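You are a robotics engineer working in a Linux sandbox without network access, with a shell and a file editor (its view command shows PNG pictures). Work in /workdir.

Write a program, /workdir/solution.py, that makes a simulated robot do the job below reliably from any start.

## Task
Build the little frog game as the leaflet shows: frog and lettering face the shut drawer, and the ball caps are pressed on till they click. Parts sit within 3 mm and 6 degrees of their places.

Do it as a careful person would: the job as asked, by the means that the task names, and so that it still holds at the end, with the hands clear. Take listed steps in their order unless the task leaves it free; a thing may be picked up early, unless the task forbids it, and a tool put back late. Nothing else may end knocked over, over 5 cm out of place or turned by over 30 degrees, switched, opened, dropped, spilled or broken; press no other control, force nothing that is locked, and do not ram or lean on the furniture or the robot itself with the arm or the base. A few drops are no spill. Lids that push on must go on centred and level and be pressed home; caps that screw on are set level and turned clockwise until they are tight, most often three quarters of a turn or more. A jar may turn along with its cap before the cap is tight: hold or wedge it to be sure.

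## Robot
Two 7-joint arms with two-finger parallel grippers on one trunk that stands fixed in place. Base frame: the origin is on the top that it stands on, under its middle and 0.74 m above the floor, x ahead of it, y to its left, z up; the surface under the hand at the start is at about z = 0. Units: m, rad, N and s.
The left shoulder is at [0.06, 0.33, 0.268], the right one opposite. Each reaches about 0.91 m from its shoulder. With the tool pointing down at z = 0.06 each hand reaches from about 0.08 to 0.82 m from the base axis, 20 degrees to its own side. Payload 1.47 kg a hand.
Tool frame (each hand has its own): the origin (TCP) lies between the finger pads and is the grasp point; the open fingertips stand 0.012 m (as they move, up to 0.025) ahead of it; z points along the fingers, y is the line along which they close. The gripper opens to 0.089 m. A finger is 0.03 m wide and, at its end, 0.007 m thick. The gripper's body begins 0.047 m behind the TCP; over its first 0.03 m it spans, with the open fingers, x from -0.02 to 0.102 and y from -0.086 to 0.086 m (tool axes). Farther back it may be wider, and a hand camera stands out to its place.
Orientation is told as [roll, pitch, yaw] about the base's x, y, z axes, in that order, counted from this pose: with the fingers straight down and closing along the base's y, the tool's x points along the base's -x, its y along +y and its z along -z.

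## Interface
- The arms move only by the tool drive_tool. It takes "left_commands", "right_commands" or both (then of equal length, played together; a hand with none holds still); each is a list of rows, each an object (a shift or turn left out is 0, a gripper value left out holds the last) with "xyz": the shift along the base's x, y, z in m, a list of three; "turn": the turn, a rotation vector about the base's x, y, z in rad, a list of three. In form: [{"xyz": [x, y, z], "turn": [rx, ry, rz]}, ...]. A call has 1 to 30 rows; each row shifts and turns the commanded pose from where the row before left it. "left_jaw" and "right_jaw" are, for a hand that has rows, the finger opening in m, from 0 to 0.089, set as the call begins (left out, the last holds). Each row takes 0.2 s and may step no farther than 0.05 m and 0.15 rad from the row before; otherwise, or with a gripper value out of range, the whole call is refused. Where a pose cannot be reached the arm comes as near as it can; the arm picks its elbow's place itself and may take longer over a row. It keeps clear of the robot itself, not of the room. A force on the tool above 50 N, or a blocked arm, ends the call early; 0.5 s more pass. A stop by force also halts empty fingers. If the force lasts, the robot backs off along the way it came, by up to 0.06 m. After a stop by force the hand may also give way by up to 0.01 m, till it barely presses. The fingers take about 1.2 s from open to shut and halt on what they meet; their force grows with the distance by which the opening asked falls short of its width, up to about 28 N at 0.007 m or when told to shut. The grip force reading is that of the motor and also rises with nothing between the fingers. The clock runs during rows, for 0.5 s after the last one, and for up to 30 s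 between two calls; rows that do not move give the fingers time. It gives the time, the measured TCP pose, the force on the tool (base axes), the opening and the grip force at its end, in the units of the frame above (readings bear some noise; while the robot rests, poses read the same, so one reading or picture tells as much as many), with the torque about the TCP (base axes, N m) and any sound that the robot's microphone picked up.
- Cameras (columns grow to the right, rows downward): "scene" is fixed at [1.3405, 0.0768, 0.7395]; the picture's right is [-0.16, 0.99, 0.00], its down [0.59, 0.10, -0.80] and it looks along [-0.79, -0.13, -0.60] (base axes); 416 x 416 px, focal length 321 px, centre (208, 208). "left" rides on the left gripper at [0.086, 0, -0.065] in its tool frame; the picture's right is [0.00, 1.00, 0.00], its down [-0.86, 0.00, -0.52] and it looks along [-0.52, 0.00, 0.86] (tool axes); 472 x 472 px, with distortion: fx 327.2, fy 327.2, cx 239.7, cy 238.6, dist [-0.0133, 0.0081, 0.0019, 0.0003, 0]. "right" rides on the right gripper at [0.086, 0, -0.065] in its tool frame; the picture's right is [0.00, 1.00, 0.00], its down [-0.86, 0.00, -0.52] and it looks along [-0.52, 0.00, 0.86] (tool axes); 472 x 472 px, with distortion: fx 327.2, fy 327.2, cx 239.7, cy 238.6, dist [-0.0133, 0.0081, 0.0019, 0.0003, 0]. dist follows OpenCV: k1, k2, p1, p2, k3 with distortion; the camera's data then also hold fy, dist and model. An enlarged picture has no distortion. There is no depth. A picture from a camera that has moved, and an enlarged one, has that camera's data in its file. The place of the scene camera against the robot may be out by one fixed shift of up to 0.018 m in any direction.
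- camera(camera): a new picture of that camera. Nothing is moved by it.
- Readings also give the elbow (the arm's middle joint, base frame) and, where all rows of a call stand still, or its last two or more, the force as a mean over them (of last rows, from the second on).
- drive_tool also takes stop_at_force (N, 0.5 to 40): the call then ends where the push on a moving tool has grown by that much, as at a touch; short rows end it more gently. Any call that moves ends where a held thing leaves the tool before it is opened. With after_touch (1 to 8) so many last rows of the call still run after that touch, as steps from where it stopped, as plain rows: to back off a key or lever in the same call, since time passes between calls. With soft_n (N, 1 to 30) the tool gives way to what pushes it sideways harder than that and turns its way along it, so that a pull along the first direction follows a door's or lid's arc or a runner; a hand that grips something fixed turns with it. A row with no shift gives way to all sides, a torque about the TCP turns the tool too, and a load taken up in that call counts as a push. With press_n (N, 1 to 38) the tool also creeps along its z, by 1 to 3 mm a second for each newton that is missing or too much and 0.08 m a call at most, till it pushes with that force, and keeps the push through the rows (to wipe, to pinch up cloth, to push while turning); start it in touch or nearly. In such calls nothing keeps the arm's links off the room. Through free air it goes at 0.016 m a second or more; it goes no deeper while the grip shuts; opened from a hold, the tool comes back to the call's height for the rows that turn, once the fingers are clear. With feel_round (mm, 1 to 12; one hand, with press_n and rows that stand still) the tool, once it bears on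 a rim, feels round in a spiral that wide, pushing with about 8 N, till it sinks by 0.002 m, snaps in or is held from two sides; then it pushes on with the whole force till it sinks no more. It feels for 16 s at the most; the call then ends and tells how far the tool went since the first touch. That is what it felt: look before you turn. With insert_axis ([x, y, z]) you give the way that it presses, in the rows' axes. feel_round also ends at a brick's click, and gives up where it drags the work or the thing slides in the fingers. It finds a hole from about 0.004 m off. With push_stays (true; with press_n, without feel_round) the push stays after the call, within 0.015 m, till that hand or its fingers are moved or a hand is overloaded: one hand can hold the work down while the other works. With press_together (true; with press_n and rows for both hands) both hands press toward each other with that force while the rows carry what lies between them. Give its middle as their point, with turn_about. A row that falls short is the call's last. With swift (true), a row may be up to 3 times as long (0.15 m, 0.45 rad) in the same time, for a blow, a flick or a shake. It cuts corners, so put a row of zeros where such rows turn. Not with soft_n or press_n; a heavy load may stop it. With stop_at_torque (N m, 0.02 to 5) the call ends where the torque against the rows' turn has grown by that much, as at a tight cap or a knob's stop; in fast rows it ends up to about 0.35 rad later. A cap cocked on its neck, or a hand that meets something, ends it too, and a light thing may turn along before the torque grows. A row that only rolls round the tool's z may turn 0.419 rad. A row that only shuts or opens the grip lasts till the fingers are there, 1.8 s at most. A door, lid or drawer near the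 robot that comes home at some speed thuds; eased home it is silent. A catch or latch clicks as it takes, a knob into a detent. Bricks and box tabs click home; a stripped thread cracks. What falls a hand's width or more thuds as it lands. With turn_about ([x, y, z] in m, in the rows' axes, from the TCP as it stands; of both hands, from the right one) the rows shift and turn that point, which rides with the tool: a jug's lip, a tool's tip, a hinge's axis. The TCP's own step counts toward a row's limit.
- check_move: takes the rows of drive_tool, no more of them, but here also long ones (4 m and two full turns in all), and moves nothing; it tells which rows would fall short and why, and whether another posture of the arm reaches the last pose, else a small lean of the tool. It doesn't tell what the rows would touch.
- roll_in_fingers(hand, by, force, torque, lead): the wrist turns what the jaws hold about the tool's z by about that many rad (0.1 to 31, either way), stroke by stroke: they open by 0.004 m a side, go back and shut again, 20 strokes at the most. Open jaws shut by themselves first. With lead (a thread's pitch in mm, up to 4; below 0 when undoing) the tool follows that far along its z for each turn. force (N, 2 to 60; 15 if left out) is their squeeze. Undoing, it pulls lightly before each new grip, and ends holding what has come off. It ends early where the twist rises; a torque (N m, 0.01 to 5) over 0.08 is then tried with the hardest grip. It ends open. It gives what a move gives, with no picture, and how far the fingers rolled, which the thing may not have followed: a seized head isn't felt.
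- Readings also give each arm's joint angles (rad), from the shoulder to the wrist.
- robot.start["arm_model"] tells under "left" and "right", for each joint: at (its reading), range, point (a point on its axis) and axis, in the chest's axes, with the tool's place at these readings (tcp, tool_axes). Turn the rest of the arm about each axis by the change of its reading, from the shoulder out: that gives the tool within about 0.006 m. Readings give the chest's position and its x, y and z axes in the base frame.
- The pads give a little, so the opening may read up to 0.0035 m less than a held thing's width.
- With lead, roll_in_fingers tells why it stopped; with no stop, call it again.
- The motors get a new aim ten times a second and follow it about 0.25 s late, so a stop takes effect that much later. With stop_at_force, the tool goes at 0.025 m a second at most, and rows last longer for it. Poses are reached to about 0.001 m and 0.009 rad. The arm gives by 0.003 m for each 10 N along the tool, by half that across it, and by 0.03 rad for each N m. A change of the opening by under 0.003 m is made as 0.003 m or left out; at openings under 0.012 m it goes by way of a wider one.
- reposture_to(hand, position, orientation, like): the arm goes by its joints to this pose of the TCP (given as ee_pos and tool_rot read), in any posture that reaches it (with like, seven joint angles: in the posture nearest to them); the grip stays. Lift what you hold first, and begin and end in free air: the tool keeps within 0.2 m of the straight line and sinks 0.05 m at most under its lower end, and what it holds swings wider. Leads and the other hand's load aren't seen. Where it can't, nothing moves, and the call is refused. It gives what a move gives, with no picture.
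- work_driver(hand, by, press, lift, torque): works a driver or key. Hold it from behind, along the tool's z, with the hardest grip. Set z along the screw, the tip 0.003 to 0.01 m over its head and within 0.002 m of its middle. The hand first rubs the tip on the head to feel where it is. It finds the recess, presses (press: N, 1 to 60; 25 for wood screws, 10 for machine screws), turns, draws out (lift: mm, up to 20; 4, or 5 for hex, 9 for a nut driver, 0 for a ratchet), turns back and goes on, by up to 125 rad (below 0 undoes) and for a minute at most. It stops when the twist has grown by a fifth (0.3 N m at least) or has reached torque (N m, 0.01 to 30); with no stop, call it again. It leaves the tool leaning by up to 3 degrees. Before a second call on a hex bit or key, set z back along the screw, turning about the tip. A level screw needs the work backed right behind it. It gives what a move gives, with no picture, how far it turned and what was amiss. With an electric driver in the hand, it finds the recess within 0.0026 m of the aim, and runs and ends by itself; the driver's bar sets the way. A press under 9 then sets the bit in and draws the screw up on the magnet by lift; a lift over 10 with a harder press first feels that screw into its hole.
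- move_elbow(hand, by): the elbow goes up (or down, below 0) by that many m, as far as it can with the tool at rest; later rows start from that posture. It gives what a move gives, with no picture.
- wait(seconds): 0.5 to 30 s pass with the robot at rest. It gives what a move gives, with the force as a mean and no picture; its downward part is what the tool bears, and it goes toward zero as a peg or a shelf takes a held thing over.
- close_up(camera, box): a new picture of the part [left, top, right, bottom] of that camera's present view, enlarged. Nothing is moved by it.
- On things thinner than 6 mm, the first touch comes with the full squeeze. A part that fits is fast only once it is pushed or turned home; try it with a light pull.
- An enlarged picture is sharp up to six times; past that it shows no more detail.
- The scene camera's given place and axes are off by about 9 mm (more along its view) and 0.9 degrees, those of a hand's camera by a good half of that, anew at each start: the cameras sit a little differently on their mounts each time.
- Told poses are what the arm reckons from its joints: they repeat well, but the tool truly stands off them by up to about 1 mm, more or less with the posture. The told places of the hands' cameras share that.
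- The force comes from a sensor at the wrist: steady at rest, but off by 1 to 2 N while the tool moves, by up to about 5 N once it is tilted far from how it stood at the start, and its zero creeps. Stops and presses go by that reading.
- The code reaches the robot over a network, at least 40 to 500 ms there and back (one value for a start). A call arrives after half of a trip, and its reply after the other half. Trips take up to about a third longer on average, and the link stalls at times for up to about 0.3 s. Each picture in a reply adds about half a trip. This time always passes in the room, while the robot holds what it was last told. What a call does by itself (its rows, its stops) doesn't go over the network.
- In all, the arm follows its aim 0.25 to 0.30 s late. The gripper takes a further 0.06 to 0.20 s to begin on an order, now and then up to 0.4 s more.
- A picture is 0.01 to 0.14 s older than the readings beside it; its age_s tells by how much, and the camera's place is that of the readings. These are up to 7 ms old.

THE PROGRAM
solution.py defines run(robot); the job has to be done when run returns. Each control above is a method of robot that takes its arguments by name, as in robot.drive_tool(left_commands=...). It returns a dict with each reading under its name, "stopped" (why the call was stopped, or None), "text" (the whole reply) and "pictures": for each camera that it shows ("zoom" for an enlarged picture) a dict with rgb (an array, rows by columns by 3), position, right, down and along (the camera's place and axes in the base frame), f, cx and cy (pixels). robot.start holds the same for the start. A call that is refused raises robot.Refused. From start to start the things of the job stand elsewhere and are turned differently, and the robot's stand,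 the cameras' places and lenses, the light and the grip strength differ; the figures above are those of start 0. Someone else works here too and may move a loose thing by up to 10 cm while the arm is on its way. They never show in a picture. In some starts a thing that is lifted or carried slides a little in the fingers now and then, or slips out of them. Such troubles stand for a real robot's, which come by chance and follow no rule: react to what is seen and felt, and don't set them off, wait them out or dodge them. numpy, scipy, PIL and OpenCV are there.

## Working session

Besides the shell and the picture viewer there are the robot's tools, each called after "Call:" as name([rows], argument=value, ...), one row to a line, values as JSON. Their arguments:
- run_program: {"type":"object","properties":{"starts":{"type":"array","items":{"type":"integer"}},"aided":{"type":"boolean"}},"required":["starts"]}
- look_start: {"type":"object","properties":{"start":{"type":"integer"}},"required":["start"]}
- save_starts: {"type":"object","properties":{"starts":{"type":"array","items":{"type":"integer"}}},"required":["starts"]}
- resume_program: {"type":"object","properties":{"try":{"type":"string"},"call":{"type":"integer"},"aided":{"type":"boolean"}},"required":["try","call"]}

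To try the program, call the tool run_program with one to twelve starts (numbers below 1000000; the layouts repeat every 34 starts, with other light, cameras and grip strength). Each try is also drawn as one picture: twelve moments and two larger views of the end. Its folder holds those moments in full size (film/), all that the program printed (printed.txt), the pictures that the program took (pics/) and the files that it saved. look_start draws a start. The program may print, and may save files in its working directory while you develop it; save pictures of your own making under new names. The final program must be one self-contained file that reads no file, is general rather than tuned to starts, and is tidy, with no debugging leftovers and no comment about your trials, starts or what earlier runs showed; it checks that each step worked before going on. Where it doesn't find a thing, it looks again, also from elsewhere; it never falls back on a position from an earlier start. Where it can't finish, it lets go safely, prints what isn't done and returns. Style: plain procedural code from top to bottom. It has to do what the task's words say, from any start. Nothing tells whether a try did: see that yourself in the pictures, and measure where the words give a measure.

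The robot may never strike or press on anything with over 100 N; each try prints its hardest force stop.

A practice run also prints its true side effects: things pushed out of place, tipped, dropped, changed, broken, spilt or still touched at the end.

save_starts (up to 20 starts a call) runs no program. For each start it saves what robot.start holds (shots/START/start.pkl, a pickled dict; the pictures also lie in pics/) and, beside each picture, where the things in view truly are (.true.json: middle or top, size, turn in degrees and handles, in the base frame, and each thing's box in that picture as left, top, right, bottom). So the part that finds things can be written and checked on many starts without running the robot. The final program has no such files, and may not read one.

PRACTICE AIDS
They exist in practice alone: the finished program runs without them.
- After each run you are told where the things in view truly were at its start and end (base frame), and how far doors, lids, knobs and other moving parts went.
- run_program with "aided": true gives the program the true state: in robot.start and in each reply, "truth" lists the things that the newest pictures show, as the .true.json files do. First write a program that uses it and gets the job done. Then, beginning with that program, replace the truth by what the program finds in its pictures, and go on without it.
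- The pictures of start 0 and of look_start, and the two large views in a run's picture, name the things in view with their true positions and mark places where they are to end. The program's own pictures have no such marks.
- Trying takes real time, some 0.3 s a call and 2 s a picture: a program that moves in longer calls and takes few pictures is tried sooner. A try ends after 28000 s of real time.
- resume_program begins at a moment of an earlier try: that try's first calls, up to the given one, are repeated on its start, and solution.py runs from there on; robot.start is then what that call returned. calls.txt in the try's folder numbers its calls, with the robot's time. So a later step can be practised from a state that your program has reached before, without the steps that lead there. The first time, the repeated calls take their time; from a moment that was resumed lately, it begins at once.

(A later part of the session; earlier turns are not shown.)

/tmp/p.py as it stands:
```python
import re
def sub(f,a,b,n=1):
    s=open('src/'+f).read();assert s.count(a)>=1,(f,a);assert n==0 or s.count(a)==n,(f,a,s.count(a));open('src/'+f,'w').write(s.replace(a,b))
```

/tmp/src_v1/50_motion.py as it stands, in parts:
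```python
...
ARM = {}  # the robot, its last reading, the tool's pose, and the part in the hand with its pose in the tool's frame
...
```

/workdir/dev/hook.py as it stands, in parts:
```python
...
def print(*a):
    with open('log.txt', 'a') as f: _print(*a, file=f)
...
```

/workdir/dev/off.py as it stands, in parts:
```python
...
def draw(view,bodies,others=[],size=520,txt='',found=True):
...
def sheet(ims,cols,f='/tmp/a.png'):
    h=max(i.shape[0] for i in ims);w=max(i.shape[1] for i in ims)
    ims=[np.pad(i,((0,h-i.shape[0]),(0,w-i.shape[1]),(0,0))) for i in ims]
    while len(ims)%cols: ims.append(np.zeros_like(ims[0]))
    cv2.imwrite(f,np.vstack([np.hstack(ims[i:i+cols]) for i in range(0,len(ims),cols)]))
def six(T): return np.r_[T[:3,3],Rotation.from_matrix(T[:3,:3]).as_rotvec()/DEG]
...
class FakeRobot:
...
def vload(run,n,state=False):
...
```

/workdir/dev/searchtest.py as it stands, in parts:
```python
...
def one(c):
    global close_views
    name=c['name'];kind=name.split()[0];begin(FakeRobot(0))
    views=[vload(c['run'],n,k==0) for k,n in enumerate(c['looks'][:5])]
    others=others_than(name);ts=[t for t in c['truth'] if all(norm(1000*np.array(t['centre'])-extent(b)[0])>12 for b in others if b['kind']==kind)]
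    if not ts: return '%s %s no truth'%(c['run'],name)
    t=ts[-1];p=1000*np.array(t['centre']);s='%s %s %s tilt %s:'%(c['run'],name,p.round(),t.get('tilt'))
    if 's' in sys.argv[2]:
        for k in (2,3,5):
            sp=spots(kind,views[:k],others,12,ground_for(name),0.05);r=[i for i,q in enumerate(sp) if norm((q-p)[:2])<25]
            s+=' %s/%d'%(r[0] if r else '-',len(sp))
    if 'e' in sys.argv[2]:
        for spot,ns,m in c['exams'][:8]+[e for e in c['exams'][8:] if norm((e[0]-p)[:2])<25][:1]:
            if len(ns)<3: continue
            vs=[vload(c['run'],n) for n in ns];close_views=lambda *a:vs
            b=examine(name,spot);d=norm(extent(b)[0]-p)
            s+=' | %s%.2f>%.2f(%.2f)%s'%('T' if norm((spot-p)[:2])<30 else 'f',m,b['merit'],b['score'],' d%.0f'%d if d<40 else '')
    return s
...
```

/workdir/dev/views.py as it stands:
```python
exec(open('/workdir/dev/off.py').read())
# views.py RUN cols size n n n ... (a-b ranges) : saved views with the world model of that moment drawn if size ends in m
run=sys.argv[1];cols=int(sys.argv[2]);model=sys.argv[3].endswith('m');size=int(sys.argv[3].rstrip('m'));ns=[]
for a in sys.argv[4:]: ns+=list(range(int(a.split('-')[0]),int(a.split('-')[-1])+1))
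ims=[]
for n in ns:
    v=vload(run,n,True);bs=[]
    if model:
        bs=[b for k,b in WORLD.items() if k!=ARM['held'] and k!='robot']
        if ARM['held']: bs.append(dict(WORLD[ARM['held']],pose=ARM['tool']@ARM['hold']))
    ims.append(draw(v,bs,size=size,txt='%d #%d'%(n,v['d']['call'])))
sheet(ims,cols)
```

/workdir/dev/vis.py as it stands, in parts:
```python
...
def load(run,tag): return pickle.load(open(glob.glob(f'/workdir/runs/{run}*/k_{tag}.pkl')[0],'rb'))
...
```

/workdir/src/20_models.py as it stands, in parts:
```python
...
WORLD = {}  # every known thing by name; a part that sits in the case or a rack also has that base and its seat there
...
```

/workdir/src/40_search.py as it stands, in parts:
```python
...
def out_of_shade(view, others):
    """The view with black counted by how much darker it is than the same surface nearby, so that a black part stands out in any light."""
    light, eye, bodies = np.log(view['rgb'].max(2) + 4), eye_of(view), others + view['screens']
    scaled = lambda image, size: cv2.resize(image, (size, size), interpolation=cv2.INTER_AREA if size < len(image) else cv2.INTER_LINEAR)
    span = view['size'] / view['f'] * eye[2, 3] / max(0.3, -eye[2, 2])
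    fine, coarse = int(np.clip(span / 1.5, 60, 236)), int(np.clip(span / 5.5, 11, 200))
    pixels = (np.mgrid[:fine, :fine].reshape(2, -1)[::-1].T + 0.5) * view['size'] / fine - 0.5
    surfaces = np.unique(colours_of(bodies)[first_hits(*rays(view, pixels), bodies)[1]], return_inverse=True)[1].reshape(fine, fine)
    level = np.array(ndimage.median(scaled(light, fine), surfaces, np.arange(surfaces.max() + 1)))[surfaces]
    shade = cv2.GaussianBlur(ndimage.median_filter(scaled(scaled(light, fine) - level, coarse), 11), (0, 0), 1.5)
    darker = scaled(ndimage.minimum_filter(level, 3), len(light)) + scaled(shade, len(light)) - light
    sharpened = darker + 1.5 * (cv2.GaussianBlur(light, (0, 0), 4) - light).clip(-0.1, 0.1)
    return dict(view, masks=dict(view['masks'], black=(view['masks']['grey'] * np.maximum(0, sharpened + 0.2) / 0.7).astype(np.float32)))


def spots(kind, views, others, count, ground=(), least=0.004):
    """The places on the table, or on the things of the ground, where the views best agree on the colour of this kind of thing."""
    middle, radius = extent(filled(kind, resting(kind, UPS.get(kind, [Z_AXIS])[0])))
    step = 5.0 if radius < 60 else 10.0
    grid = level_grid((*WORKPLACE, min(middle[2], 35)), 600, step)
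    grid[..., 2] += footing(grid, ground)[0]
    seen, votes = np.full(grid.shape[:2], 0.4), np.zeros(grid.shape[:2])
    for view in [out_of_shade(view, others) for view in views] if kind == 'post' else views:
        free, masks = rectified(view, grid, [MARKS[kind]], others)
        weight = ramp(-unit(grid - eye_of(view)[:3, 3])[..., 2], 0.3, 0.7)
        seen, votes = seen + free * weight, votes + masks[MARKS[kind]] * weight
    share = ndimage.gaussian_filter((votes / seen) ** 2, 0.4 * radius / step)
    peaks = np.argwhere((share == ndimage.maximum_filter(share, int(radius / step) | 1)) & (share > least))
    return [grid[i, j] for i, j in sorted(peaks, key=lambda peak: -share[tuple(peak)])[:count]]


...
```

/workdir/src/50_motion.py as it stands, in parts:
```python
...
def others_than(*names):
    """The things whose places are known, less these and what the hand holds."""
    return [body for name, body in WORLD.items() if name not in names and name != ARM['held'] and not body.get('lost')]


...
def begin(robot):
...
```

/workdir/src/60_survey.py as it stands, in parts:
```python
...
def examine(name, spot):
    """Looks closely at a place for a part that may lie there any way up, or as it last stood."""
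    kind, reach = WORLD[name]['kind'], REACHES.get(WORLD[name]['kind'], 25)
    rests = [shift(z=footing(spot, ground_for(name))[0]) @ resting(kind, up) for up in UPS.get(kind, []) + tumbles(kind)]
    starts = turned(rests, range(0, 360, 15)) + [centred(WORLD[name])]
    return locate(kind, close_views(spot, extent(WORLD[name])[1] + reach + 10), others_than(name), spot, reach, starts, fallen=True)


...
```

```bash
cd /workdir; cat > /tmp/e.py <<'E'
exec(open('/tmp/p.py').read())
sub('40_search.py',"np.maximum(0, sharpened + 0.2) / 0.7","np.maximum(0, sharpened + 0.13) / 0.7")
sub('40_search.py',"""    share = ndimage.gaussian_filter((votes / seen) ** 2, 0.4 * radius / step)
""","""    share = ndimage.gaussian_filter((votes / seen) ** 2, 0.4 * radius / step)
    share *= (grid[..., 0] > 40) & (norm(grid[..., :2] - ARM['shoulder'][:2], axis=2) < 900)
""")
E
python /tmp/e.py; export OMP_NUM_THREADS=1 OPENBLAS_NUM_THREADS=1; sed -i 's/ground_for(name),0.05)/ground_for(name),0.02)/' dev/searchtest.py; time python dev/searchtest.py post se 36.61 42.300 42.304 42.306; python dev/searchtest.py cap se | cut -c1-170
```

```text
36.61 post 1 [399.  74.   6.] tilt 90: -/12 0/12 0/12 | f0.33>0.00(0.00) | T0.52>0.64(0.51) d15 | f0.53>0.28(0.19) | f0.48>0.56(0.45) d26 | f0.48>0.53(0.38) | f0.27>0.00(0.00) | f0.58>0.48(0.40) | f0.30>0.00(0.00)
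42.300 post 1 [498. -80.  83.] tilt 0: 6/12 2/12 5/12 | f0.16>0.27(0.24) | f0.26>0.16(0.38) | f0.51>0.31(0.75) | f0.38>0.42(0.24) | f0.42>0.29(0.64) | f0.46>0.29(0.60) | T0.54>0.70(0.73) d2
42.304 post 1 [453. -64.  64.] tilt 90: -/12 -/12 -/12 | f0.00>0.23(0.26) | f0.37>0.33(0.19) | f0.64>0.57(0.50)
42.306 post 1 [325.  49.   6.] tilt 90: 1/12 2/12 5/12 | f0.50>0.47(0.30) | T0.64>0.63(0.75) d2
34.13 cap 2 [381.   5.  13.] tilt 90: -/0 0/1 0/1 | T0.96>0.96(0.97) d3
34.14 cap 1 [ 681. -373.   13.] tilt 90: 0/1 0/1 0/1 | T0.96>0.96(0.97) d4
34.18 cap 2 [348.  86.  13.] tilt 90: 0/1 0/1 0/1 | T0.93>0.93(0.91) d1
34.19 cap 2 [ 672. -136.   13.] tilt 90: 0/1 0/1 0/1 | T0.96>0.96(0.97) d3
36.59 cap 2 [ 466. -388.   13.] tilt 90: 0/1 0/1 0/1 | T0.95>0.95(0.96) d4
36.65 cap 1 [ 596. -319.   13.] tilt 90: 0/1 0/1 0/1 | T0.97>0.97(0.98) d1
38.201 cap 1 [ 500. -250.   13.] tilt 90: 0/1 0/1 0/1 | T0.95>0.95(0.97) d4
38.201 cap 2 [ 348. -129.   71.] tilt 90: 0/1 0/1 0/1 | T0.72>0.72(0.62) d2
38.202 cap 1 [ 480. -262.   18.] tilt 0: 0/1 0/1 0/1 | T0.91>0.92(0.89) d2
38.202 cap 2 [ 597. -489.   13.] tilt 90: 0/1 0/1 0/1 | T0.95>0.95(0.96) d3
38.203 cap 1 [ 622. -285.   13.] tilt 90: 0/1 0/1 0/1 | T0.94>0.94(0.96) d3
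38.206 cap 1 [446.  41.  18.] tilt 180: 0/1 0/1 0/1 | T0.93>0.93(0.91) d2
38.206 cap 1 [641.  56.  13.] tilt 90: 0/1 0/1 0/1 | T0.97>0.97(0.98) d2
38.206 cap 2 [482. -87.  30.] tilt 180: 0/1 0/1 0/1 | T0.52>0.46(0.83) d18
38.211 cap 1 [ 554. -353.   13.] tilt 90: 0/1 0/1 0/1 | T0.96>0.96(0.97) d2
38.211 cap 2 [ 580. -279.   13.] tilt 90: 0/1 0/1 0/1 | T0.97>0.97(0.98) d4
42.300 cap 2 [ 684. -382.   13.] tilt 90: -/1 -/1 -/1 | f0.62>0.62(0.39)
42.302 cap 2 [  39. -459.   12.] tilt 90: -/0 -/0 -/0 | T0.95>0.95(0.98) d1
42.302 cap 2 [ 536. -372.   12.] tilt 90: 0/1 0/1 0/1 | T0.97>0.97(0.99) d2
42.303 cap 2 [ 444. -174.   63.] tilt 56: 0/1 0/1 0/1 | T0.51>0.51(0.42) d15
42.304 cap 2 [1311. -508. -727.] tilt 90: -/0 -/0 -/0
42.305 cap 2 [ 386. -161.   63.] tilt 46: 0/1 0/1 0/1 | T0.66>0.66(0.62) d2
42.305 cap 2 [ 390. -158.   62.] tilt 54: 0/1 0/1 0/1 | T0.78>0.78(0.69) d4
42.306 cap 1 [344. -90.  71.] tilt 90: 0/2 0/2 0/2 | T0.70>0.69(0.54) d2
42.306 cap 1 [ 697. -446.   13.] tilt 90: 0/2 0/2 0/2 | T0.96>0.96(0.98) d4
42.307 cap 2 [ 601. -302.   13.] tilt 90: -/7 1/8 1/8 | f0.56>0.55(0.28) | T0.96>0.96(0.98) d2
42.307 cap 2 [ 515. -408.   13.] tilt 90: 0/7 0/7 0/7 | T0.93>0.93(0.92) d2
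42.308 cap 1 [ 563. -115.   13.] tilt 90: 0/2 0/2 0/2 | T0.93>0.93(0.93) d3
42.309 cap 2 [486.  80.  30.] tilt 176: 0/1 0/1 0/1 | T0.50>0.43(0.48)
42.310 cap 1 [ 374. -194.   13.] tilt 90: 0/2 0/2 0/2 | T0.95>0.95(0.95) d2
42.311 cap 2 [ 791. -298.   18.] tilt 0: 0/1 0/1 0/1 | T0.96>0.96(0.97) d2
real	0m36.916s
user	1m4.207s
sys	0m0.780s
```

```bash
cd /workdir; cat > /tmp/e.py <<'E'
exec(open('/tmp/p.py').read())
sub('40_search.py',"""    share *= (grid[..., 0] > 40) & (norm(grid[..., :2] - ARM['shoulder'][:2], axis=2) < 900)
""","""    share *= norm(grid[..., :2] - ARM['shoulder'][:2], axis=2) < 900
""")
E
python /tmp/e.py; cat > /tmp/q.py <<'E'
exec(open('dev/off.py').read())
begin(FakeRobot(0));S=pickle.load(open('/tmp/searches.pkl','rb'));ims=[]
for run in ('42.303','42.305','42.306','42.309'):
    c=[c for c in S if c['run']==run and 'cap' in c['name']][0];spot,ns,m=c['exams'][0]
    vs=[vload(run,n,True) for n in ns];close_views=lambda *a:vs
    b=examine(c['name'],spot);print(run,ns,b['merit'],b['score'],b['overlap'],six(inv(WORLD['case']['pose'])@b['pose']))
    row=[draw(v,[b],others_than(c['name']),size=300) for v in vs]
    ims+=(row+[0*row[0]]*3)[:4]
sheet(ims,4)
E
python /tmp/q.py
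```

```text
42.303 [352, 353, 354, 355] 0.5112888117631277 0.4166666666666667 0.60591096 [ -54.61   59.51   88.67   49.5  -139.17   -7.23]
42.305 [130, 131, 132, 133] 0.6607775421975886 0.616504854368932 0.70505023 [ -0.61  69.46  46.97  24.59  -1.54 111.33]
42.306 [399, 400, 401, 402] 0.6945091608692617 0.5367647058823529 0.8522536 [-43.38  61.66  65.48  29.37 -68.95  50.32]
42.309 [90, 91, 92, 93] 0.42689334027694936 0.48484848484848486 0.5689382 [ 46.61  50.13  58.28   0.24  14.23 -52.91]
```

View /tmp/a.png

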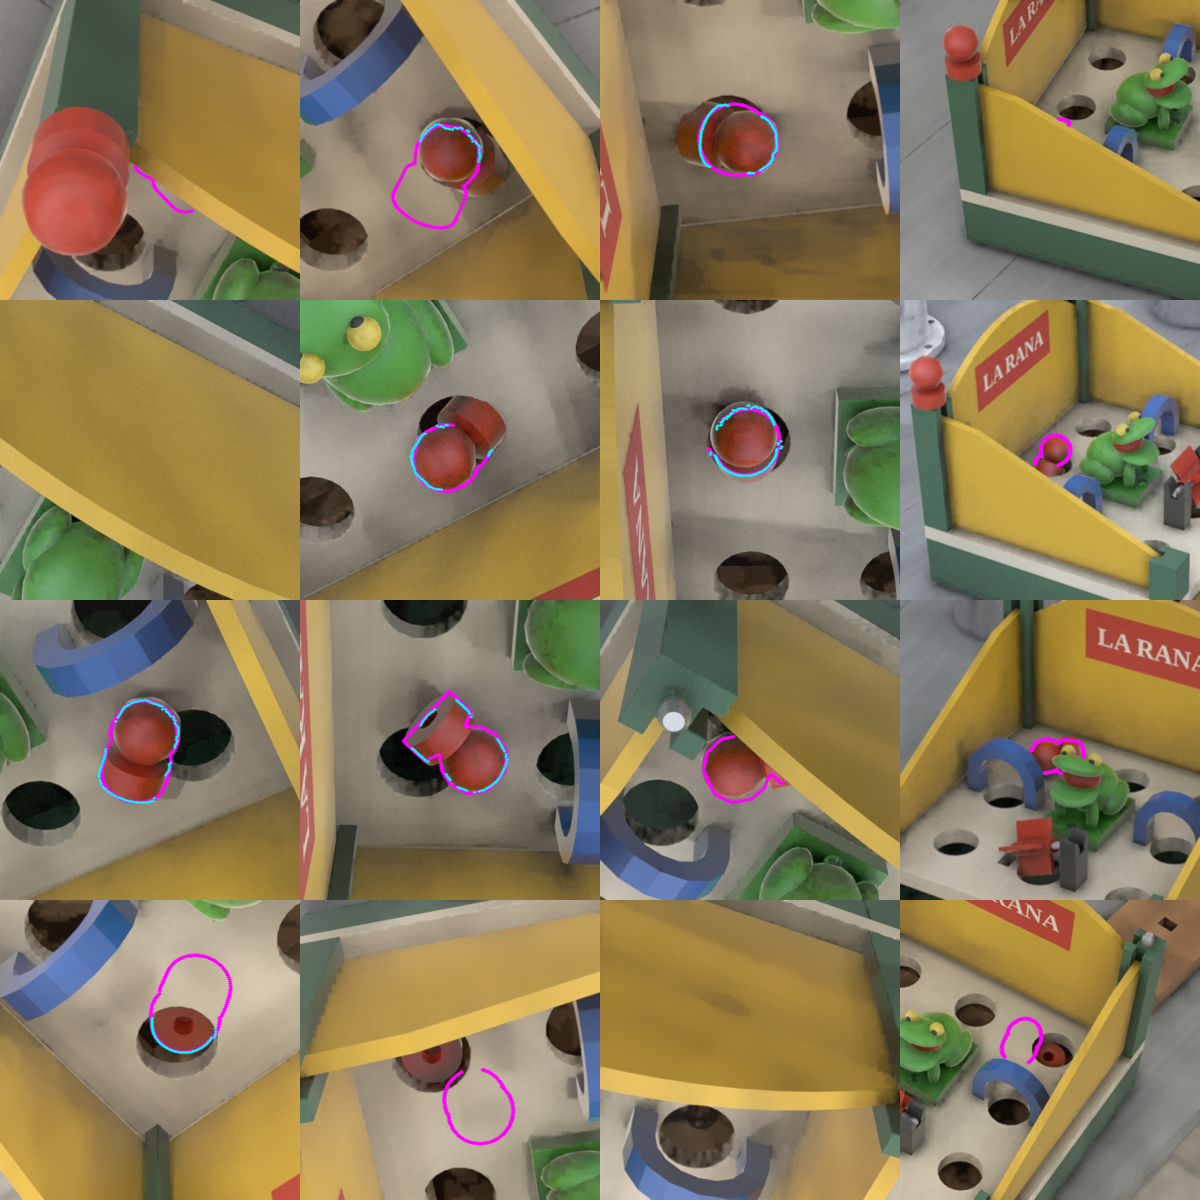

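```bash
cd /workdir; f(){ grep -E "TROUBLE|AGAIN|TRUTH|DROP|GAVE|confirm|grasp|drag|refit case" runs/042_start$1/log.txt -n | cut -c1-120 | sed 's/  */ /g' | awk -v p="$2" -v n=$3 '$0~p&&!s{s=1} s&&c<n{c++;print}'; }; echo 309; f 309 "DROP cap" 30; echo 311;  f 311 "DROP post" 16; echo 305; f 305 "DROP post" 22; echo 302; f 302 "DROP cap" 40 | grep -v "refit"
```

```text
309
491: * DROP cap 2 20 25 [511.6 36.3 247. ]
496: * TRUTH cap 2 ['[354. -38. 186.] yaw -172.0 tilt 0', '[486. 80. 30.] yaw -95.0 tilt 176']
497: * TROUBLE DROPPED
500: * AGAIN cap 2
516: * AGAIN examined [500. 80. 70.4] 0.5 0.4
526: * AGAIN found cap 2 [489.9 72.1 54.9 22.8 -18.4 101.7] moved [-19.3 0.1]
527: * grasp cap 2 1.2 [ 11. 0. 34.9 -180. -0. 0. ] 39 None
531: * confirm cap 2 0.5 0.33 [ -2.3 6.5 1.1 67.6 -0.9 141.6]
532: * AGAIN cap 2
545: * AGAIN examined [500. 80. 70.4] 0.59 0.48
555: * AGAIN found cap 2 [485.9 76.7 45.7 27.9 -16.7 113.4] moved [-4. 4.6]
556: * grasp cap 2 2.32 [ 17. -0.5 61.4 144.6 -105.8 -16. ] 0 None
560: * confirm cap 2 0.55 0.36 [ 8.1 -20.1 -4. -12.4 -0.2 -24. ]
561: * AGAIN cap 2
574: * AGAIN examined [500. 80. 70.4] 0.48 0.4
605: * TROUBLE the cap 2 was not found again
606: * grasp drawer 0.6 [ 0. -33.2 38.2 119.3 -119.3 15.7] 36 None
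610: * refit case right 0.93 108 [ 0.8 0.2 -0. -0. 0. 0. ]
611: * confirm drawer 0.9 [ 0.2 -0.4 0. -0. -0. 0. ]
632: * refit case right 0.84 135 [ 0.1 -0.2 0. -0. -0. -0. ]
634: * refit case right 0.85 132 [-0.1 -0. 0.1 -0. 0. 0. ]
637: * AGAIN drawer
642: * AGAIN found drawer [578.9 451.5 0. 0. 0. 152.5] moved [ -9.7 527.5]
643: * AGAIN cap 2
667: * AGAIN examined [495. 80. 70.6] 0.42 0.36
684: * AGAIN examined [610. -85. 12.5] 0.57 0.44
687: * AGAIN found cap 2 [ 606.4 -87.8 34.2 -156.3 -75.4 33.4] moved [ 64. -459.7]
688: * grasp cap 2 1.22 [ -2.2 6.4 0.2 -14.2 11.9 -99.5] 44.59 None
695: * confirm cap 2 0.53 0.38 [ -1.8 -2.7 1.2 -45.2 -30.8 -135.1]
696: * AGAIN cap 2
311
304: * DROP post 2 1 10 [345.1 183.1 115.6]
309: * TRUTH post 2 ['[385. 218. 17.] yaw 45.0 tilt 117', '[476. -52. 72.] yaw 137.0 tilt 0']
310: * TROUBLE DROPPED
313: * AGAIN post 2
326: * AGAIN examined [385. 220. 6.] 0.69 0.76
327: * AGAIN found post 2 [ 374. 208. 22.2 -125.6 -53.5 -78. ] moved [ 3.8 59.6]
328: * grasp post 2 1.3 [ 27.2 0. 23. 0. -60. 0. ] 32 None
332: * confirm post 2 0.39 0.28 [-0.3 -0.3 -0.6 8.8 0.2 -4.4]
333: * AGAIN post 2
346: * AGAIN examined [390. 215. 6.] 0.68 0.73
347: * AGAIN found post 2 [ 374. 208. 22.4 -125.7 -53. -77.8] moved [0. 0.]
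348: * grasp post 2 1.3 [ 27.2 0. 23. 0. -60. 0. ] 32 None
352: * confirm post 2 0.29 0.25 [-0.1 -0.4 -0.2 8.5 0.1 -4.3]
353: * AGAIN post 2
365: * AGAIN examined [390. 215. 6.] 0.64 0.68
366: * AGAIN found post 2 [ 374. 208. 21.9 -125.7 -52.6 -77.7] moved [-0. -0.1]
305
302
624: * DROP cap 2 27 36 [ 326.9 -180.5 261.1]
629: * TRUTH cap 2 ['[ 50. -460. 13.] yaw 172.0 tilt 90', '[ 60. -462. 13.] yaw 172.0 tilt 90', '[ 494. -246. 18
630: * TROUBLE DROPPED
633: * AGAIN cap 2
659: * AGAIN examined [ 40. -450. 12.5] 0.95 0.98
660: * AGAIN found cap 2 [ 36.8 -474.9 12.8 -77.2 -62.3 -71. ] moved [-283.7 -293.9]
661: * grasp cap 2 1.49 [ 20.2 -0. 13.3 -90. -0. 155.9] 39 None
666: * confirm cap 2 0.96 0.95 [-0.1 -0.2 -0.3 0.2 -0. -0. ]
682: * grasp cap 2 3.44 [ 13.9 -0. 24. -127.3 -0. 127.3] 39 None
686: * confirm cap 2 0.96 0.96 [-0. 0.7 0.2 0.4 -0. -0. ]
739: * TROUBLE the cap 2 has no way in as it is held
749: * TROUBLE there is no place for the cap 2
759: * AGAIN cap 2
773: * AGAIN examined [ 535. -370. 12.5] 0.97 0.99
774: * AGAIN found cap 2 [ 553.8 -371.9 13.2 -4.7 -90.9 -3.9] moved [-0.3 -0.1]
775: * grasp cap 2 3.42 [ 13.9 -0. 24. -127.3 -0. 127.3] 39 None
779: * confirm cap 2 0.96 0.96 [-0. 0. 0. 0.4 -0. -0. ]
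831: * TROUBLE the cap 2 has no way in as it is held
841: * TROUBLE there is no place for the cap 2
851: * AGAIN cap 2
863: * AGAIN examined [ 540. -375. 12.5] 0.96 0.98
864: * AGAIN found cap 2 [ 555.1 -374.8 13.5 -3.9 -91. -4.4] moved [ 0. -3.1]
865: * grasp cap 2 3.42 [ 13.9 -0. 24. -127.3 -0. 127.3] 39 None
869: * confirm cap 2 0.96 0.96 [-0. -0.1 -0.1 0.1 0. -0. ]
```

```bash
cd /workdir; sed -n '612,642p' runs/042_start309/log.txt | cut -c1-150 | sed 's/  */ /g'; echo;  sed -n '687,740p' runs/042_start302/log.txt | cut -c1-135 | sed 's/  */ /g' | grep -v "view"
```

```text
 #443 1160s drive 3 {'stop_at_force': 5} [615.3 -94.7 47.6] F [0.3 0.1 0.3] w 36.1 j [0. 1.4] 
 #444 1161s drive 2 {'right_jaw': 0.0} [615.3 -94.7 47.7] F [0.6 0.1 0.3] w 22.0 j [0. 1.4] 
 #445 1162s drive 1 [615.3 -94.7 47.7] F [0.6 0.1 0.2] w 22.0 j [0. 1.4] 
 #446 1164s drive 30 {'stop_at_force': 4} [621.6 -99.4 47.4] F [ 0. 2.1 -0.1] w 22.0 j [0. 1.4] stopped in row 6 (right hand): the force on the 
 #447 1166s drive 5 {'stop_at_force': 4} [614.8 -95.4 47.3] F [ 1.8 -0.2 0.1] w 22.0 j [0. 1.4] stopped in row 5 (right hand): the force on the t
 #448 1168s drive 30 {'stop_at_force': 4} [621.7 -99.6 47.5] F [-0.2 1.7 0.2] w 22.0 j [0. 1.4] stopped in row 6 (right hand): the force on the 
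 #449 1169s drive 5 {'stop_at_force': 4} [614.9 -95.3 47.6] F [ 1.5 -0.4 -0.2] w 22.0 j [0. 1.4] stopped in row 5 (right hand): the force on the t
 #450 1171s drive 30 {'stop_at_force': 6} [622.5 -99.8 47.5] F [0.1 1.3 0.4] w 22.0 j [0. 1.4] stopped in row 7 (right hand): the force on the too
 #451 1173s drive 5 {'stop_at_force': 4} [614.7 -95.5 47.4] F [ 1.3 -0.6 0.1] w 22.0 j [0. 1.4] stopped in row 5 (right hand): the force on the t
 #452 1175s drive 30 {'stop_at_force': 6} [ 623. -100.2 47.3] F [0. 2. 0.1] w 22.0 j [0. 1.4] stopped in row 7 (right hand): the force on the 
 #453 1177s drive 5 {'stop_at_force': 4} [614.9 -95.4 47.3] F [ 0.2 -0.8 1.3] w 22.0 j [0. 1.4] stopped in row 5 (right hand): the force on the t
 #454 1180s drive 30 {'stop_at_force': 9} [623.7 -99.5 47.2] F [-1.4 1.7 0.6] w 22.0 j [0. 1.4] stopped in row 8 (right hand): the force on the 
 #455 1181s drive 5 {'stop_at_force': 4} [614.9 -95.4 47.5] F [ 3.3 -0.5 0.2] w 22.0 j [0. 1.4] 
 #456 1184s drive 30 {'stop_at_force': 9} [623.8 -99.7 46.9] F [0.2 1.9 0.3] w 22.0 j [0. 1.4] stopped in row 10 (right hand): the force on the to
 #457 1186s drive 5 {'stop_at_force': 4} [614.9 -95.5 47.1] F [ 0.9 -0.5 0.8] w 22.0 j [0. 1.4] stopped in row 5 (right hand): the force on the t
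 #458 1188s drive 2 {'right_jaw': 0.036} [614.9 -95.5 47.1] F [0.3 0.1 0.1] w 36.1 j [0. 1.4] 
 #459 1188s drive 1 [614.9 -95.5 47. ] F [ 0.5 0.2 -0.1] w 36.1 j [0. 1.4] 
 #460 1191s drive 4 {'stop_at_force': 15} [603.8 -87.4 100.4] F [0.5 0.2 0.1] w 36.1 j [0. 1.4] 
 #461 1194s drive 9 {'right_jaw': 0.089} [589.4 -16.3 309.9] F [0.4 0. 0.2] w 88.4 j [0.2 0.6] 
 #462 view 132 right
 * refit case right 0.84 135 [ 0.1 -0.2 0. -0. -0. -0. ]
 #463 view 133 right
 * refit case right 0.85 132 [-0.1 -0. 0.1 -0. 0. 0. ]
 #464 view 134 scene
 #465 view 135 scene
 * AGAIN drawer
=== STATE again465 call 465
 #466 1197s drive 3 {'right_jaw': 0.089} [598.2 -65.2 310.7] F [ 0.4 -0.1 0.3] w 88.4 j [0.1 1. ] 
 #467 view 136 right
 #468 view 137 scene
 * AGAIN found drawer [578.9 451.5 0. 0. 0. 152.5] moved [ -9.7 527.5]

 #499 1354s drive 3 {'stop_at_force': 5} [ 522.9 -371.2 26.5] F [ 0.6 0.2 -0.3] w 38.3 j [0.3 0. ] 
 #500 1356s drive 2 {'right_jaw': 0.0} [ 523. -371.1 26.5] F [ 0.7 0.3 -0.3] w 24.1 j [0.3 0. ] 
 #501 1357s drive 1 [ 523. -371.1 26.5] F [ 0.7 0.5 -0.3] w 24.1 j [0.3 0. ] 
 #502 1359s drive 1 {'stop_at_force': 15} [ 522.6 -370.5 52.1] F [ 0.7 0.1 -0.5] w 24.1 j [ 0.3 -0. ] 
 #503 1366s drive 30 [ 310.5 -198.3 245.3] F [1.7 0.9 2. ] w 24.1 j [ 0.9 -0.9] 
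 #504 1369s drive 6 [ 280.6 -150. 246.8] F [0.1 0.2 2.4] w 24.1 j [ 0.7 -0.6] 
 #505 1370s move_ 0 {'hand': 'right', 'by': 0.3} [ 280.9 -150.2 246.7] F [0.2 0.3 2.2] w 24.1 j [ 0.3 -0.6] 
 #506 1372s drive 1 {'stop_at_force': 10} [ 281.2 -150.1 213.5] F [-0.1 0.1 2.5] w 24.1 j [ 0.3 -0.4] 
 * refit case right 0.92 108 [-4.2 -0.2 1.5 0.2 -0.2 -0.5]
 * refit case scene 0.83 31 [ 2.8 1.5 0. -0. 0. -0. ]
 * hold 2 0.49 [-9.3 0.2 5.6 -0.2 26.6 -0.5]
 * hold wide 0.55 [-9.3 0. 5.7 -0.1 28.2 -0.5]
 #509 1383s drive 30 [ 404.3 -120.1 188.4] F [ 1.1 0.9 -0.2] w 24.1 j [-0.1 0.9] 
 #510 1385s drive 9 [ 441.2 -111.6 195.4] F [ 0.6 0.6 -0.7] w 24.1 j [-0.2 1.5] 
 #511 1386s drive 1 {'stop_at_force': 10} [ 439.9 -109. 199.8] F [ 0.7 0.5 -0.7] w 24.1 j [-0.2 1.5] 
 * hold 2 0.83 [ 10.6 0. -1. -0. -24.6 -0.1]
 * hold wide 0.84 [ 10.7 -0. -1. -0. -25.1 -0. ]
 #514 1397s drive 30 [ 320.6 -142.5 248.7] F [1.4 1.1 2.2] w 24.1 j [ 0.2 -0.2] 
 #515 1399s drive 9 [ 284.4 -152.9 251. ] F [0.3 0.2 2. ] w 24.1 j [ 0.3 -0.6] 
 #516 1400s move_ 0 {'hand': 'right', 'by': 0.3} [ 284.5 -152.8 251.1] F [0.2 0.1 2.1] w 24.1 j [ 0.3 -0.6] 
 #517 1402s drive 1 {'stop_at_force': 10} [ 285.3 -150.5 215.5] F [0. 0.3 2.1] w 24.1 j [ 0.3 -0.4] 
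 * refit case right 0.88 89 [ 1. 0.6 1. 0.1 -0.2 0.2]
 * refit case scene 0.83 31 [ 2.2 0.6 -0. -0. 0. -0. ]
 * hold 2 0.46 [-1.4 -0.2 1.3 -0. 0.2 0.1]
 #520 1406s drive 12 {'stop_at_force': 5} [ 282.6 -149.4 200.8] F [0.3 0.4 2.8] w 24.1 j [ 0.3 -0.3] stopped in row 10 (right hand):
 * follow [ 0.5 -0.9 7.6 -0.1 -0.2 -0.1]
 * pressed 7.64 
 #521 1407s drive 1 [ 282.6 -149.6 200.8] F [0.3 0.3 2.7] w 24.1 j [ 0.3 -0.3] 
 #522 1408s drive 1 {'stop_at_force': 20} [ 282.5 -150.9 213.2] F [0.2 0.3 2. ] w 24.1 j [ 0.3 -0.4] 
 #523 1416s drive 30 [ 403.5 -120.6 187.3] F [1.6 0.8 0. ] w 24.1 j [-0.1 0.9] 
 #524 1418s drive 9 [ 438.6 -112.1 191.3] F [ 0.6 0.5 -0.7] w 24.1 j [-0.2 1.5] 
 #525 1419s drive 1 {'stop_at_force': 10} [ 439.2 -109.1 198.3] F [ 0.1 0.7 -0.9] w 24.1 j [-0.2 1.5] 
 * hold 2 0.79 [ 1. 0.1 -0.8 -0. -0. -0. ]
 * hold wide 0.81 [ 1.7 0.1 -1.3 -0.1 -1.6 -0. ]
 #528 1430s drive 30 [ 319.5 -142.6 248.4] F [0.9 0.6 1.9] w 24.1 j [ 0.2 -0.3] 
 #529 1432s drive 9 [ 283.4 -151.9 248.5] F [0. 0.4 2.2] w 24.1 j [ 0.3 -0.6] 
 #530 1433s move_ 0 {'hand': 'right', 'by': 0.3} [ 283.4 -152. 248.4] F [0. 0.4 2.4] w 24.1 j [ 0.3 -0.6] 
 #531 1436s drive 1 {'stop_at_force': 10} [ 283.4 -151.2 214.3] F [-0.1 0.3 2.2] w 24.1 j [ 0.4 -0.4] 
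 * refit case right 0.92 104 [-1. -0.4 1.6 0.2 -0.2 -0.2]
 * refit case scene 0.83 31 [ 2.9 1.3 -0. -0. 0. -0. ]
 * hold 2 0.31 [-0.3 -0.1 0.1 -0. -0. 0.1]
 * hold wide 0.53 [-8.9 -0. 5.9 0. 28.2 0.1]
 * TROUBLE the cap 2 has no way in as it is held
 #534 1439s drive 2 {'right_jaw': 0.0} [ 283.5 -151.3 214.4] F [0. 0.3 2.1] w 24.1 j [ 0.3 -0.4] 
```

```bash
cd /workdir; grep -E "^   #(507|508|512|513|532|533) view" runs/042_start302/log.txt | tr '\n' ' '; grep -n -B12 "no way in as it is held" runs/042_start307/log.txt | grep -E "hold|view|refit|TROUBLE" | cut -c1-90 | sed 's/  */ /g'; grep -E "grasp cap" runs/042_start307/log.txt | cut -c1-80;  echo; grep -n -E "grasp cap 2|refit case|hold|AGAIN|TROUB" runs/042_start308/log.txt | sed -n '/grasp cap 2/,$p' | cut -c1-90 | sed 's/  */ /g' | head -24
```

```text
   #507 view 135 right    #508 view 136 scene    #512 view 137 right    #513 view 138 scene    #532 view 143 right    #533 view 144 scene 594- #421 view 113 right
600: * TROUBLE the cap 2 has no way in as it is held
651- #463 view 125 right
657: * TROUBLE the cap 2 has no way in as it is held
  * grasp cap 1 0.79 [ 16.7   4.5  17.5  75.7 -58.1 -58.1] 49 None
  * grasp cap 2 -0.0 [  13.9    0.    18.  -127.3   -0.   127.3] 39 None
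  * grasp cap 2 0.32 [ 13.9   0.   18.    0.  -90.    0. ] 39 None
  * grasp cap 1 3.5 [  13.9   -0.    24.  -127.3   -0.   127.3] 39 None
  * grasp cap 2 2.23 [  11.9    0.    27.4   -0.  -105.    -0. ] 39 None
  * grasp cap 2 2.08 [  11.9    0.    27.4   -0.  -105.    -0. ] 39 None
  * grasp cap 2 2.67 [  11.9    0.    27.4   -0.  -105.    -0. ] 39 None
  * grasp cap 2 3.07 [  11.9   -0.    27.4 -142.8   -0.   109.6] 39 None
  * grasp cap 2 2.88 [  11.9   -0.    27.4 -142.8   -0.   109.6] 39 None
  * grasp cap 2 3.17 [  20.2    0.    22.7   -0.  -120.    -0. ] 39 None
  * grasp cap 2 2.27 [   7.7   -0.    34.2 -166.3   -0.    68.9] 39 None
  * grasp cap 2 1.72 [   9.8    0.    36.3   -0.  -135.    -0. ] 39 None
  * grasp cap 2 3.77 [  20.2    0.    22.7 -155.9   -0.    90. ] 39 None
  * grasp cap 2 2.64 [  18.3    0.    27.8 -166.3   -0.    68.9] 39 None

504: * grasp cap 2 3.25 [ 13.9 0. 24. 0. -90. 0. ] 39 None
521: * refit case right 0.4 10 [ 0. -0.1 -0. 0. 0. -0. ]
523: * refit case scene 0.43 100 [ 0.7 -0.4 -0.1 0. -0. 0. ]
524: * AGAIN case
530: * AGAIN found case [387.8 -95. -0.1 -0. -0. 50. ] moved [ 0.6 -0.2]
537: * refit case right 0.47 10 [-0.1 0.1 -0. -0. 0. 0.1]
539: * refit case scene 0.42 101 [ 0.6 0.1 -0. 0. -0. 0.1]
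540: * AGAIN case
546: * AGAIN found case [387.8 -95. -0.1 -0. -0. 50.1] moved [-0. 0.]
553: * refit case right 0.47 10 [-0.2 0.1 -0. -0. -0. 0.1]
555: * refit case scene 0.4 100 [ 0.6 0.1 -0. 0. -0. 0.1]
556: * AGAIN case
562: * AGAIN found case [387.8 -95. -0.1 -0. -0. 50. ] moved [ 0. -0.]
569: * refit case right 0.47 10 [ 0.1 0.3 -0. -0. 0. 0.1]
571: * refit case scene 0.4 101 [ 0.7 0.1 -0. 0. -0. 0.1]
572: * AGAIN case
578: * AGAIN found case [387.8 -95. -0.1 -0. -0. 50.1] moved [-0. -0.]
585: * refit case right 0.47 10 [-0.1 0.1 -0. -0. 0. 0.1]
587: * refit case scene 0.4 99 [ 0.6 0.1 -0. 0. -0. 0.1]
588: * AGAIN case
594: * AGAIN found case [387.8 -95. -0.1 -0. -0. 50.1] moved [-0. -0.]
601: * refit case right 0.44 11 [ 0.1 0.2 -0. -0. 0. 0. ]
603: * refit case scene 0.42 101 [ 0.7 0.2 -0. 0. -0. 0.1]
604: * AGAIN case
```

```bash
cd /workdir; sed -n '519,522p' runs/042_start308/log.txt | grep view; n=$(sed -n '519,522p' runs/042_start308/log.txt | grep view | head -1 | awk '{print $3}'); python dev/views.py 42.302 4 330m 135 136 137 138; cp /tmp/a.png /tmp/a1.png; python dev/views.py 42.308 4 330m $n $((n+1)) $((n+2)) $((n+3)); cp /tmp/a.png /tmp/a2.png;  python dev/views.py 42.307 4 330m 113 114 125 126; python -c "
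import cv2,numpy as np
ims=[cv2.imread(f) for f in ('/tmp/a1.png','/tmp/a2.png','/tmp/a.png')];cv2.imwrite('/tmp/a.png',np.vstack(ims))"; sed -n '590,602p;648,657p' runs/042_start307/log.txt | cut -c1-130 | sed 's/  */ /g'
```

```text
   #362 view 94 right
   #363 view 95 scene
 * grasp cap 2 3.17 [ 20.2 0. 22.7 -0. -120. -0. ] 39 None
 #418 1197s drive 30 {'right_jaw': 0.039} [ 609. -311.1 252.2] F [ 0.3 -0.2 0.3] w 38.8 j [-0. 0.1] 
 #419 1199s drive 5 {'right_jaw': 0.039} [ 625.9 -336.3 235.2] F [ 0.2 -0.3 0.4] w 38.8 j [-0.1 0.7] 
 #420 1205s drive 4 {'stop_at_force': 10, 'right_jaw': 0.039} [ 627. -335.5 91.6] F [ 0.3 -0.3 0.4] w 38.8 j [-0.1 0.5] 
 #421 view 113 right
 * confirm cap 2 0.95 0.94 [-0.2 -0.3 -1.3 0.2 0. -0. ]
 #422 1210s drive 3 {'stop_at_force': 5} [ 603.6 -304.6 31.8] F [ 0.2 -0.1 0.2] w 38.8 j [-0.1 0.5] 
 #423 1212s drive 2 {'right_jaw': 0.0} [ 603.8 -304.9 32.2] F [0.3 0.2 0.5] w 24.4 j [-0.1 0.5] 
 #424 1213s drive 1 [ 603.8 -304.9 32.2] F [0.4 0. 0.5] w 24.4 j [-0.1 0.5] 
 #425 1215s drive 1 {'stop_at_force': 15} [ 603.7 -305.2 57.3] F [-0.1 -0.2 0.4] w 24.4 j [-0.1 0.5] 
 * TROUBLE the cap 2 has no way in as it is held
 #426 1216s drive 2 {'right_jaw': 0.0} [ 603.9 -305.2 57.5] F [ 0.1 -0.1 0.3] w 24.4 j [-0.1 0.5] 
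 #427 1217s drive 1 [ 604. -305.2 57.5] F [ 0.2 -0.1 0.3] w 24.4 j [-0.1 0.5] 
 #460 1343s drive 10 {'right_jaw': 0.039} [ 497.5 -446.9 234.2] F [ 0.2 -0.1 0.8] w 38.4 j [-0.6 -1.9] 
 #461 1350s drive 4 {'stop_at_force': 10, 'right_jaw': 0.039} [ 497.3 -446.6 92.5] F [0.2 0. 0.7] w 38.4 j [-0.6 -2.2] 
 #462 1351s move_ 0 {'hand': 'right', 'by': 0.3} [ 497.4 -446.6 92.5] F [0.1 0.1 0.6] w 38.4 j [-0.6 -2.2] 
 #463 view 125 right
 * confirm cap 2 0.95 0.95 [ 0.1 0.1 0.5 -0.1 0. -0. ]
 #464 1355s drive 3 {'stop_at_force': 5} [ 512.5 -413.9 32.1] F [-0.1 0.1 0.8] w 38.4 j [-0.5 -2.3] 
 #465 1357s drive 2 {'right_jaw': 0.0} [ 512.3 -414. 32.3] F [-0.1 0.2 0.9] w 24.8 j [-0.5 -2.3] 
 #466 1358s drive 1 [ 512.3 -414. 32.3] F [-0.1 0.2 0.9] w 24.8 j [-0.5 -2.3] 
 #467 1360s drive 1 {'stop_at_force': 15} [ 512.4 -414.4 57.5] F [0.1 0.3 0.5] w 24.8 j [-0.5 -2.3] 
 * TROUBLE the cap 2 has no way in as it is held
```

View /tmp/a.png

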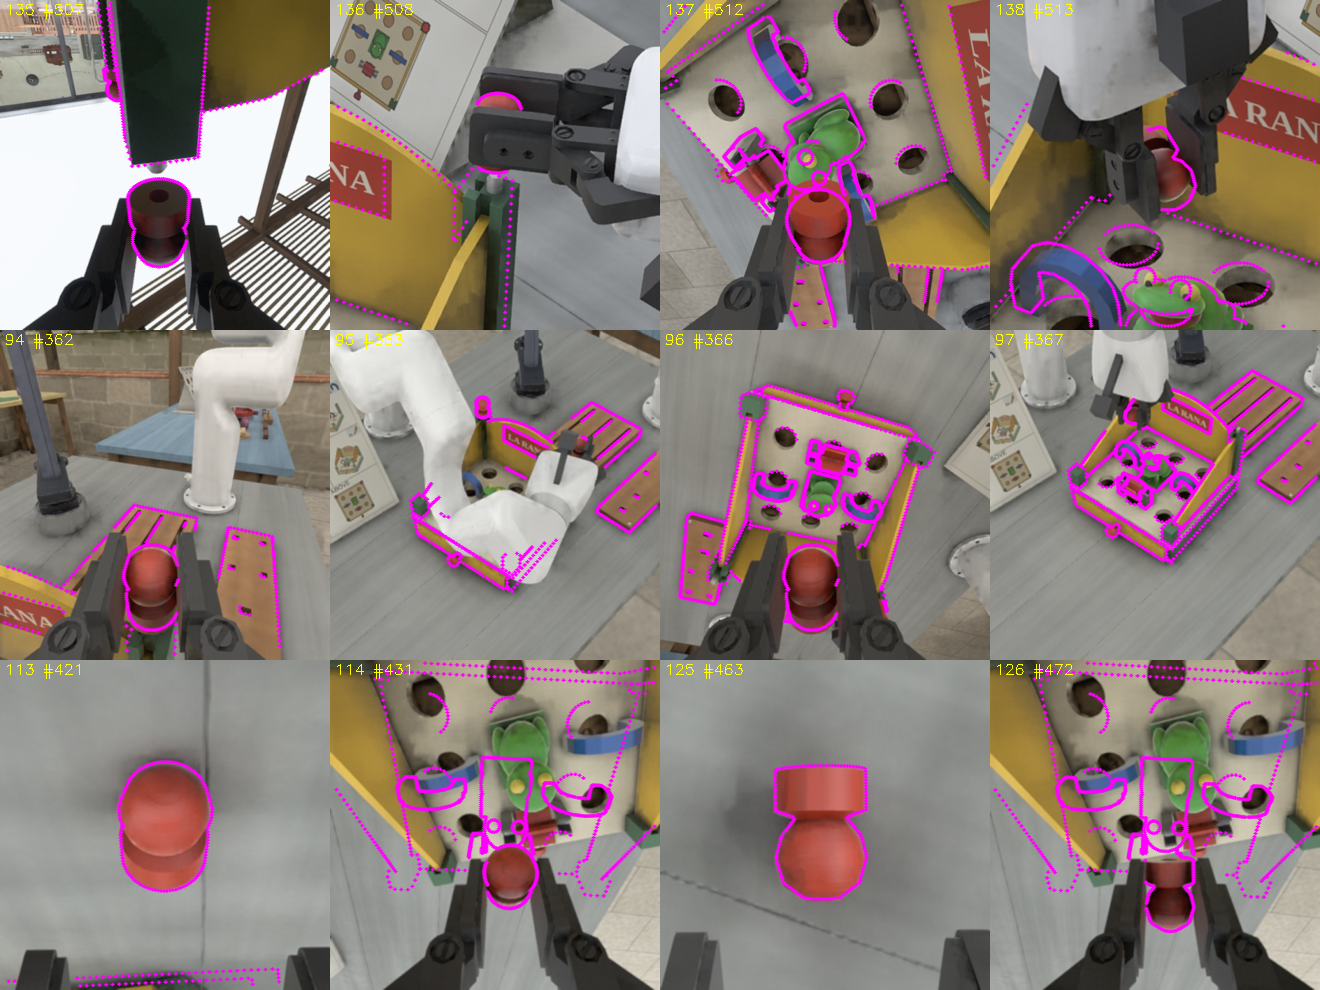

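```bash
cd /workdir; grep -n -E "AGAIN|TROUBLE|DROP|refit case|grasp cap|STATE cap" runs/042_start307/log.txt | sed -n '/STATE cap1/,$p' | cut -c1-110 | sed 's/  */ /g' | grep -v "STATE again" | head -44; grep -h "found case" runs/03[4-9]*/log.txt runs/04*/log.txt | awk -F'moved' '{print $2}' | tr -d '[]' | awk '{d=sqrt($1*$1+$2*$2); if(d>3) printf "%d ", d}'
```

```text
491:=== STATE cap1 call 347
492: * grasp cap 1 3.5 [ 13.9 -0. 24. -127.3 -0. 127.3] 39 None
506: * refit case right 0.95 98 [-0.4 -0.7 -0.2 -0.1 0. 0.1]
508: * refit case scene 0.72 13 [ 0.2 0.7 0. -0. 0. -0. ]
518: * refit case right 0.89 82 [ 0.2 0.1 -0.2 -0. 0. 0.1]
520:=== STATE cap2 call 366
521: * grasp cap 2 2.23 [ 11.9 0. 27.4 -0. -105. -0. ] 39 None
528: * grasp cap 2 2.08 [ 11.9 0. 27.4 -0. -105. -0. ] 39 None
533: * grasp cap 2 2.67 [ 11.9 0. 27.4 -0. -105. -0. ] 39 None
539: * grasp cap 2 3.07 [ 11.9 -0. 27.4 -142.8 -0. 109.6] 39 None
544: * grasp cap 2 2.88 [ 11.9 -0. 27.4 -142.8 -0. 109.6] 39 None
554: * DROP cap 2 29 31 [ 619.2 -289. 86.3]
560: * TROUBLE DROPPED
563: * AGAIN cap 2
576: * AGAIN examined [480. -60. 70.3] 0.56 0.29
588: * AGAIN examined [ 600. -300. 12.5] 0.96 0.98
589: * AGAIN found cap 2 [ 589.5 -290.3 12.5 99. -46.6 98.1] moved [ 154.2 -374.6]
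590: * grasp cap 2 3.17 [ 20.2 0. 22.7 -0. -120. -0. ] 39 None
600: * TROUBLE the cap 2 has no way in as it is held
623: * grasp cap 2 2.27 [ 7.7 -0. 34.2 -166.3 -0. 68.9] 39 None
628: * grasp cap 2 1.72 [ 9.8 0. 36.3 -0. -135. -0. ] 39 None
633: * AGAIN cap 2
645: * AGAIN examined [ 515. -410. 12.5] 0.93 0.92
646: * AGAIN found cap 2 [ 522.2 -394.3 12.5 51.4 -79.7 49.9] moved [ -7.2 -64.5]
647: * grasp cap 2 3.77 [ 20.2 0. 22.7 -155.9 -0. 90. ] 39 None
657: * TROUBLE the cap 2 has no way in as it is held
674: * grasp cap 2 2.64 [ 18.3 0. 27.8 -166.3 -0. 68.9] 39 None
685: * refit case right 0.0 0 [ 0. 0. 0. 0. 0. -0.]
687: * refit case scene 0.12 188 [ 0.4 1.2 0.1 -0. 0. -0.1]
688: * AGAIN case
694: * AGAIN found case [426.5 -32.5 0.4 0. 0. 67.4] moved [-18.1 32.4]
699: * refit case right 0.75 189 [ 0. 1. -0.2 0. 0.1 0.1]
701: * refit case scene 0.6 58 [-0. -0.5 -0. -0. 0. 0. ]
711: * refit case right 0.62 226 [ 0.5 0.2 -0.1 0. 0. -0. ]
721: * refit case right 0.81 535 [-0.6 -0.7 0.3 0. 0. -0.1]
97 87 79 64 57 39 55 83 37 
```

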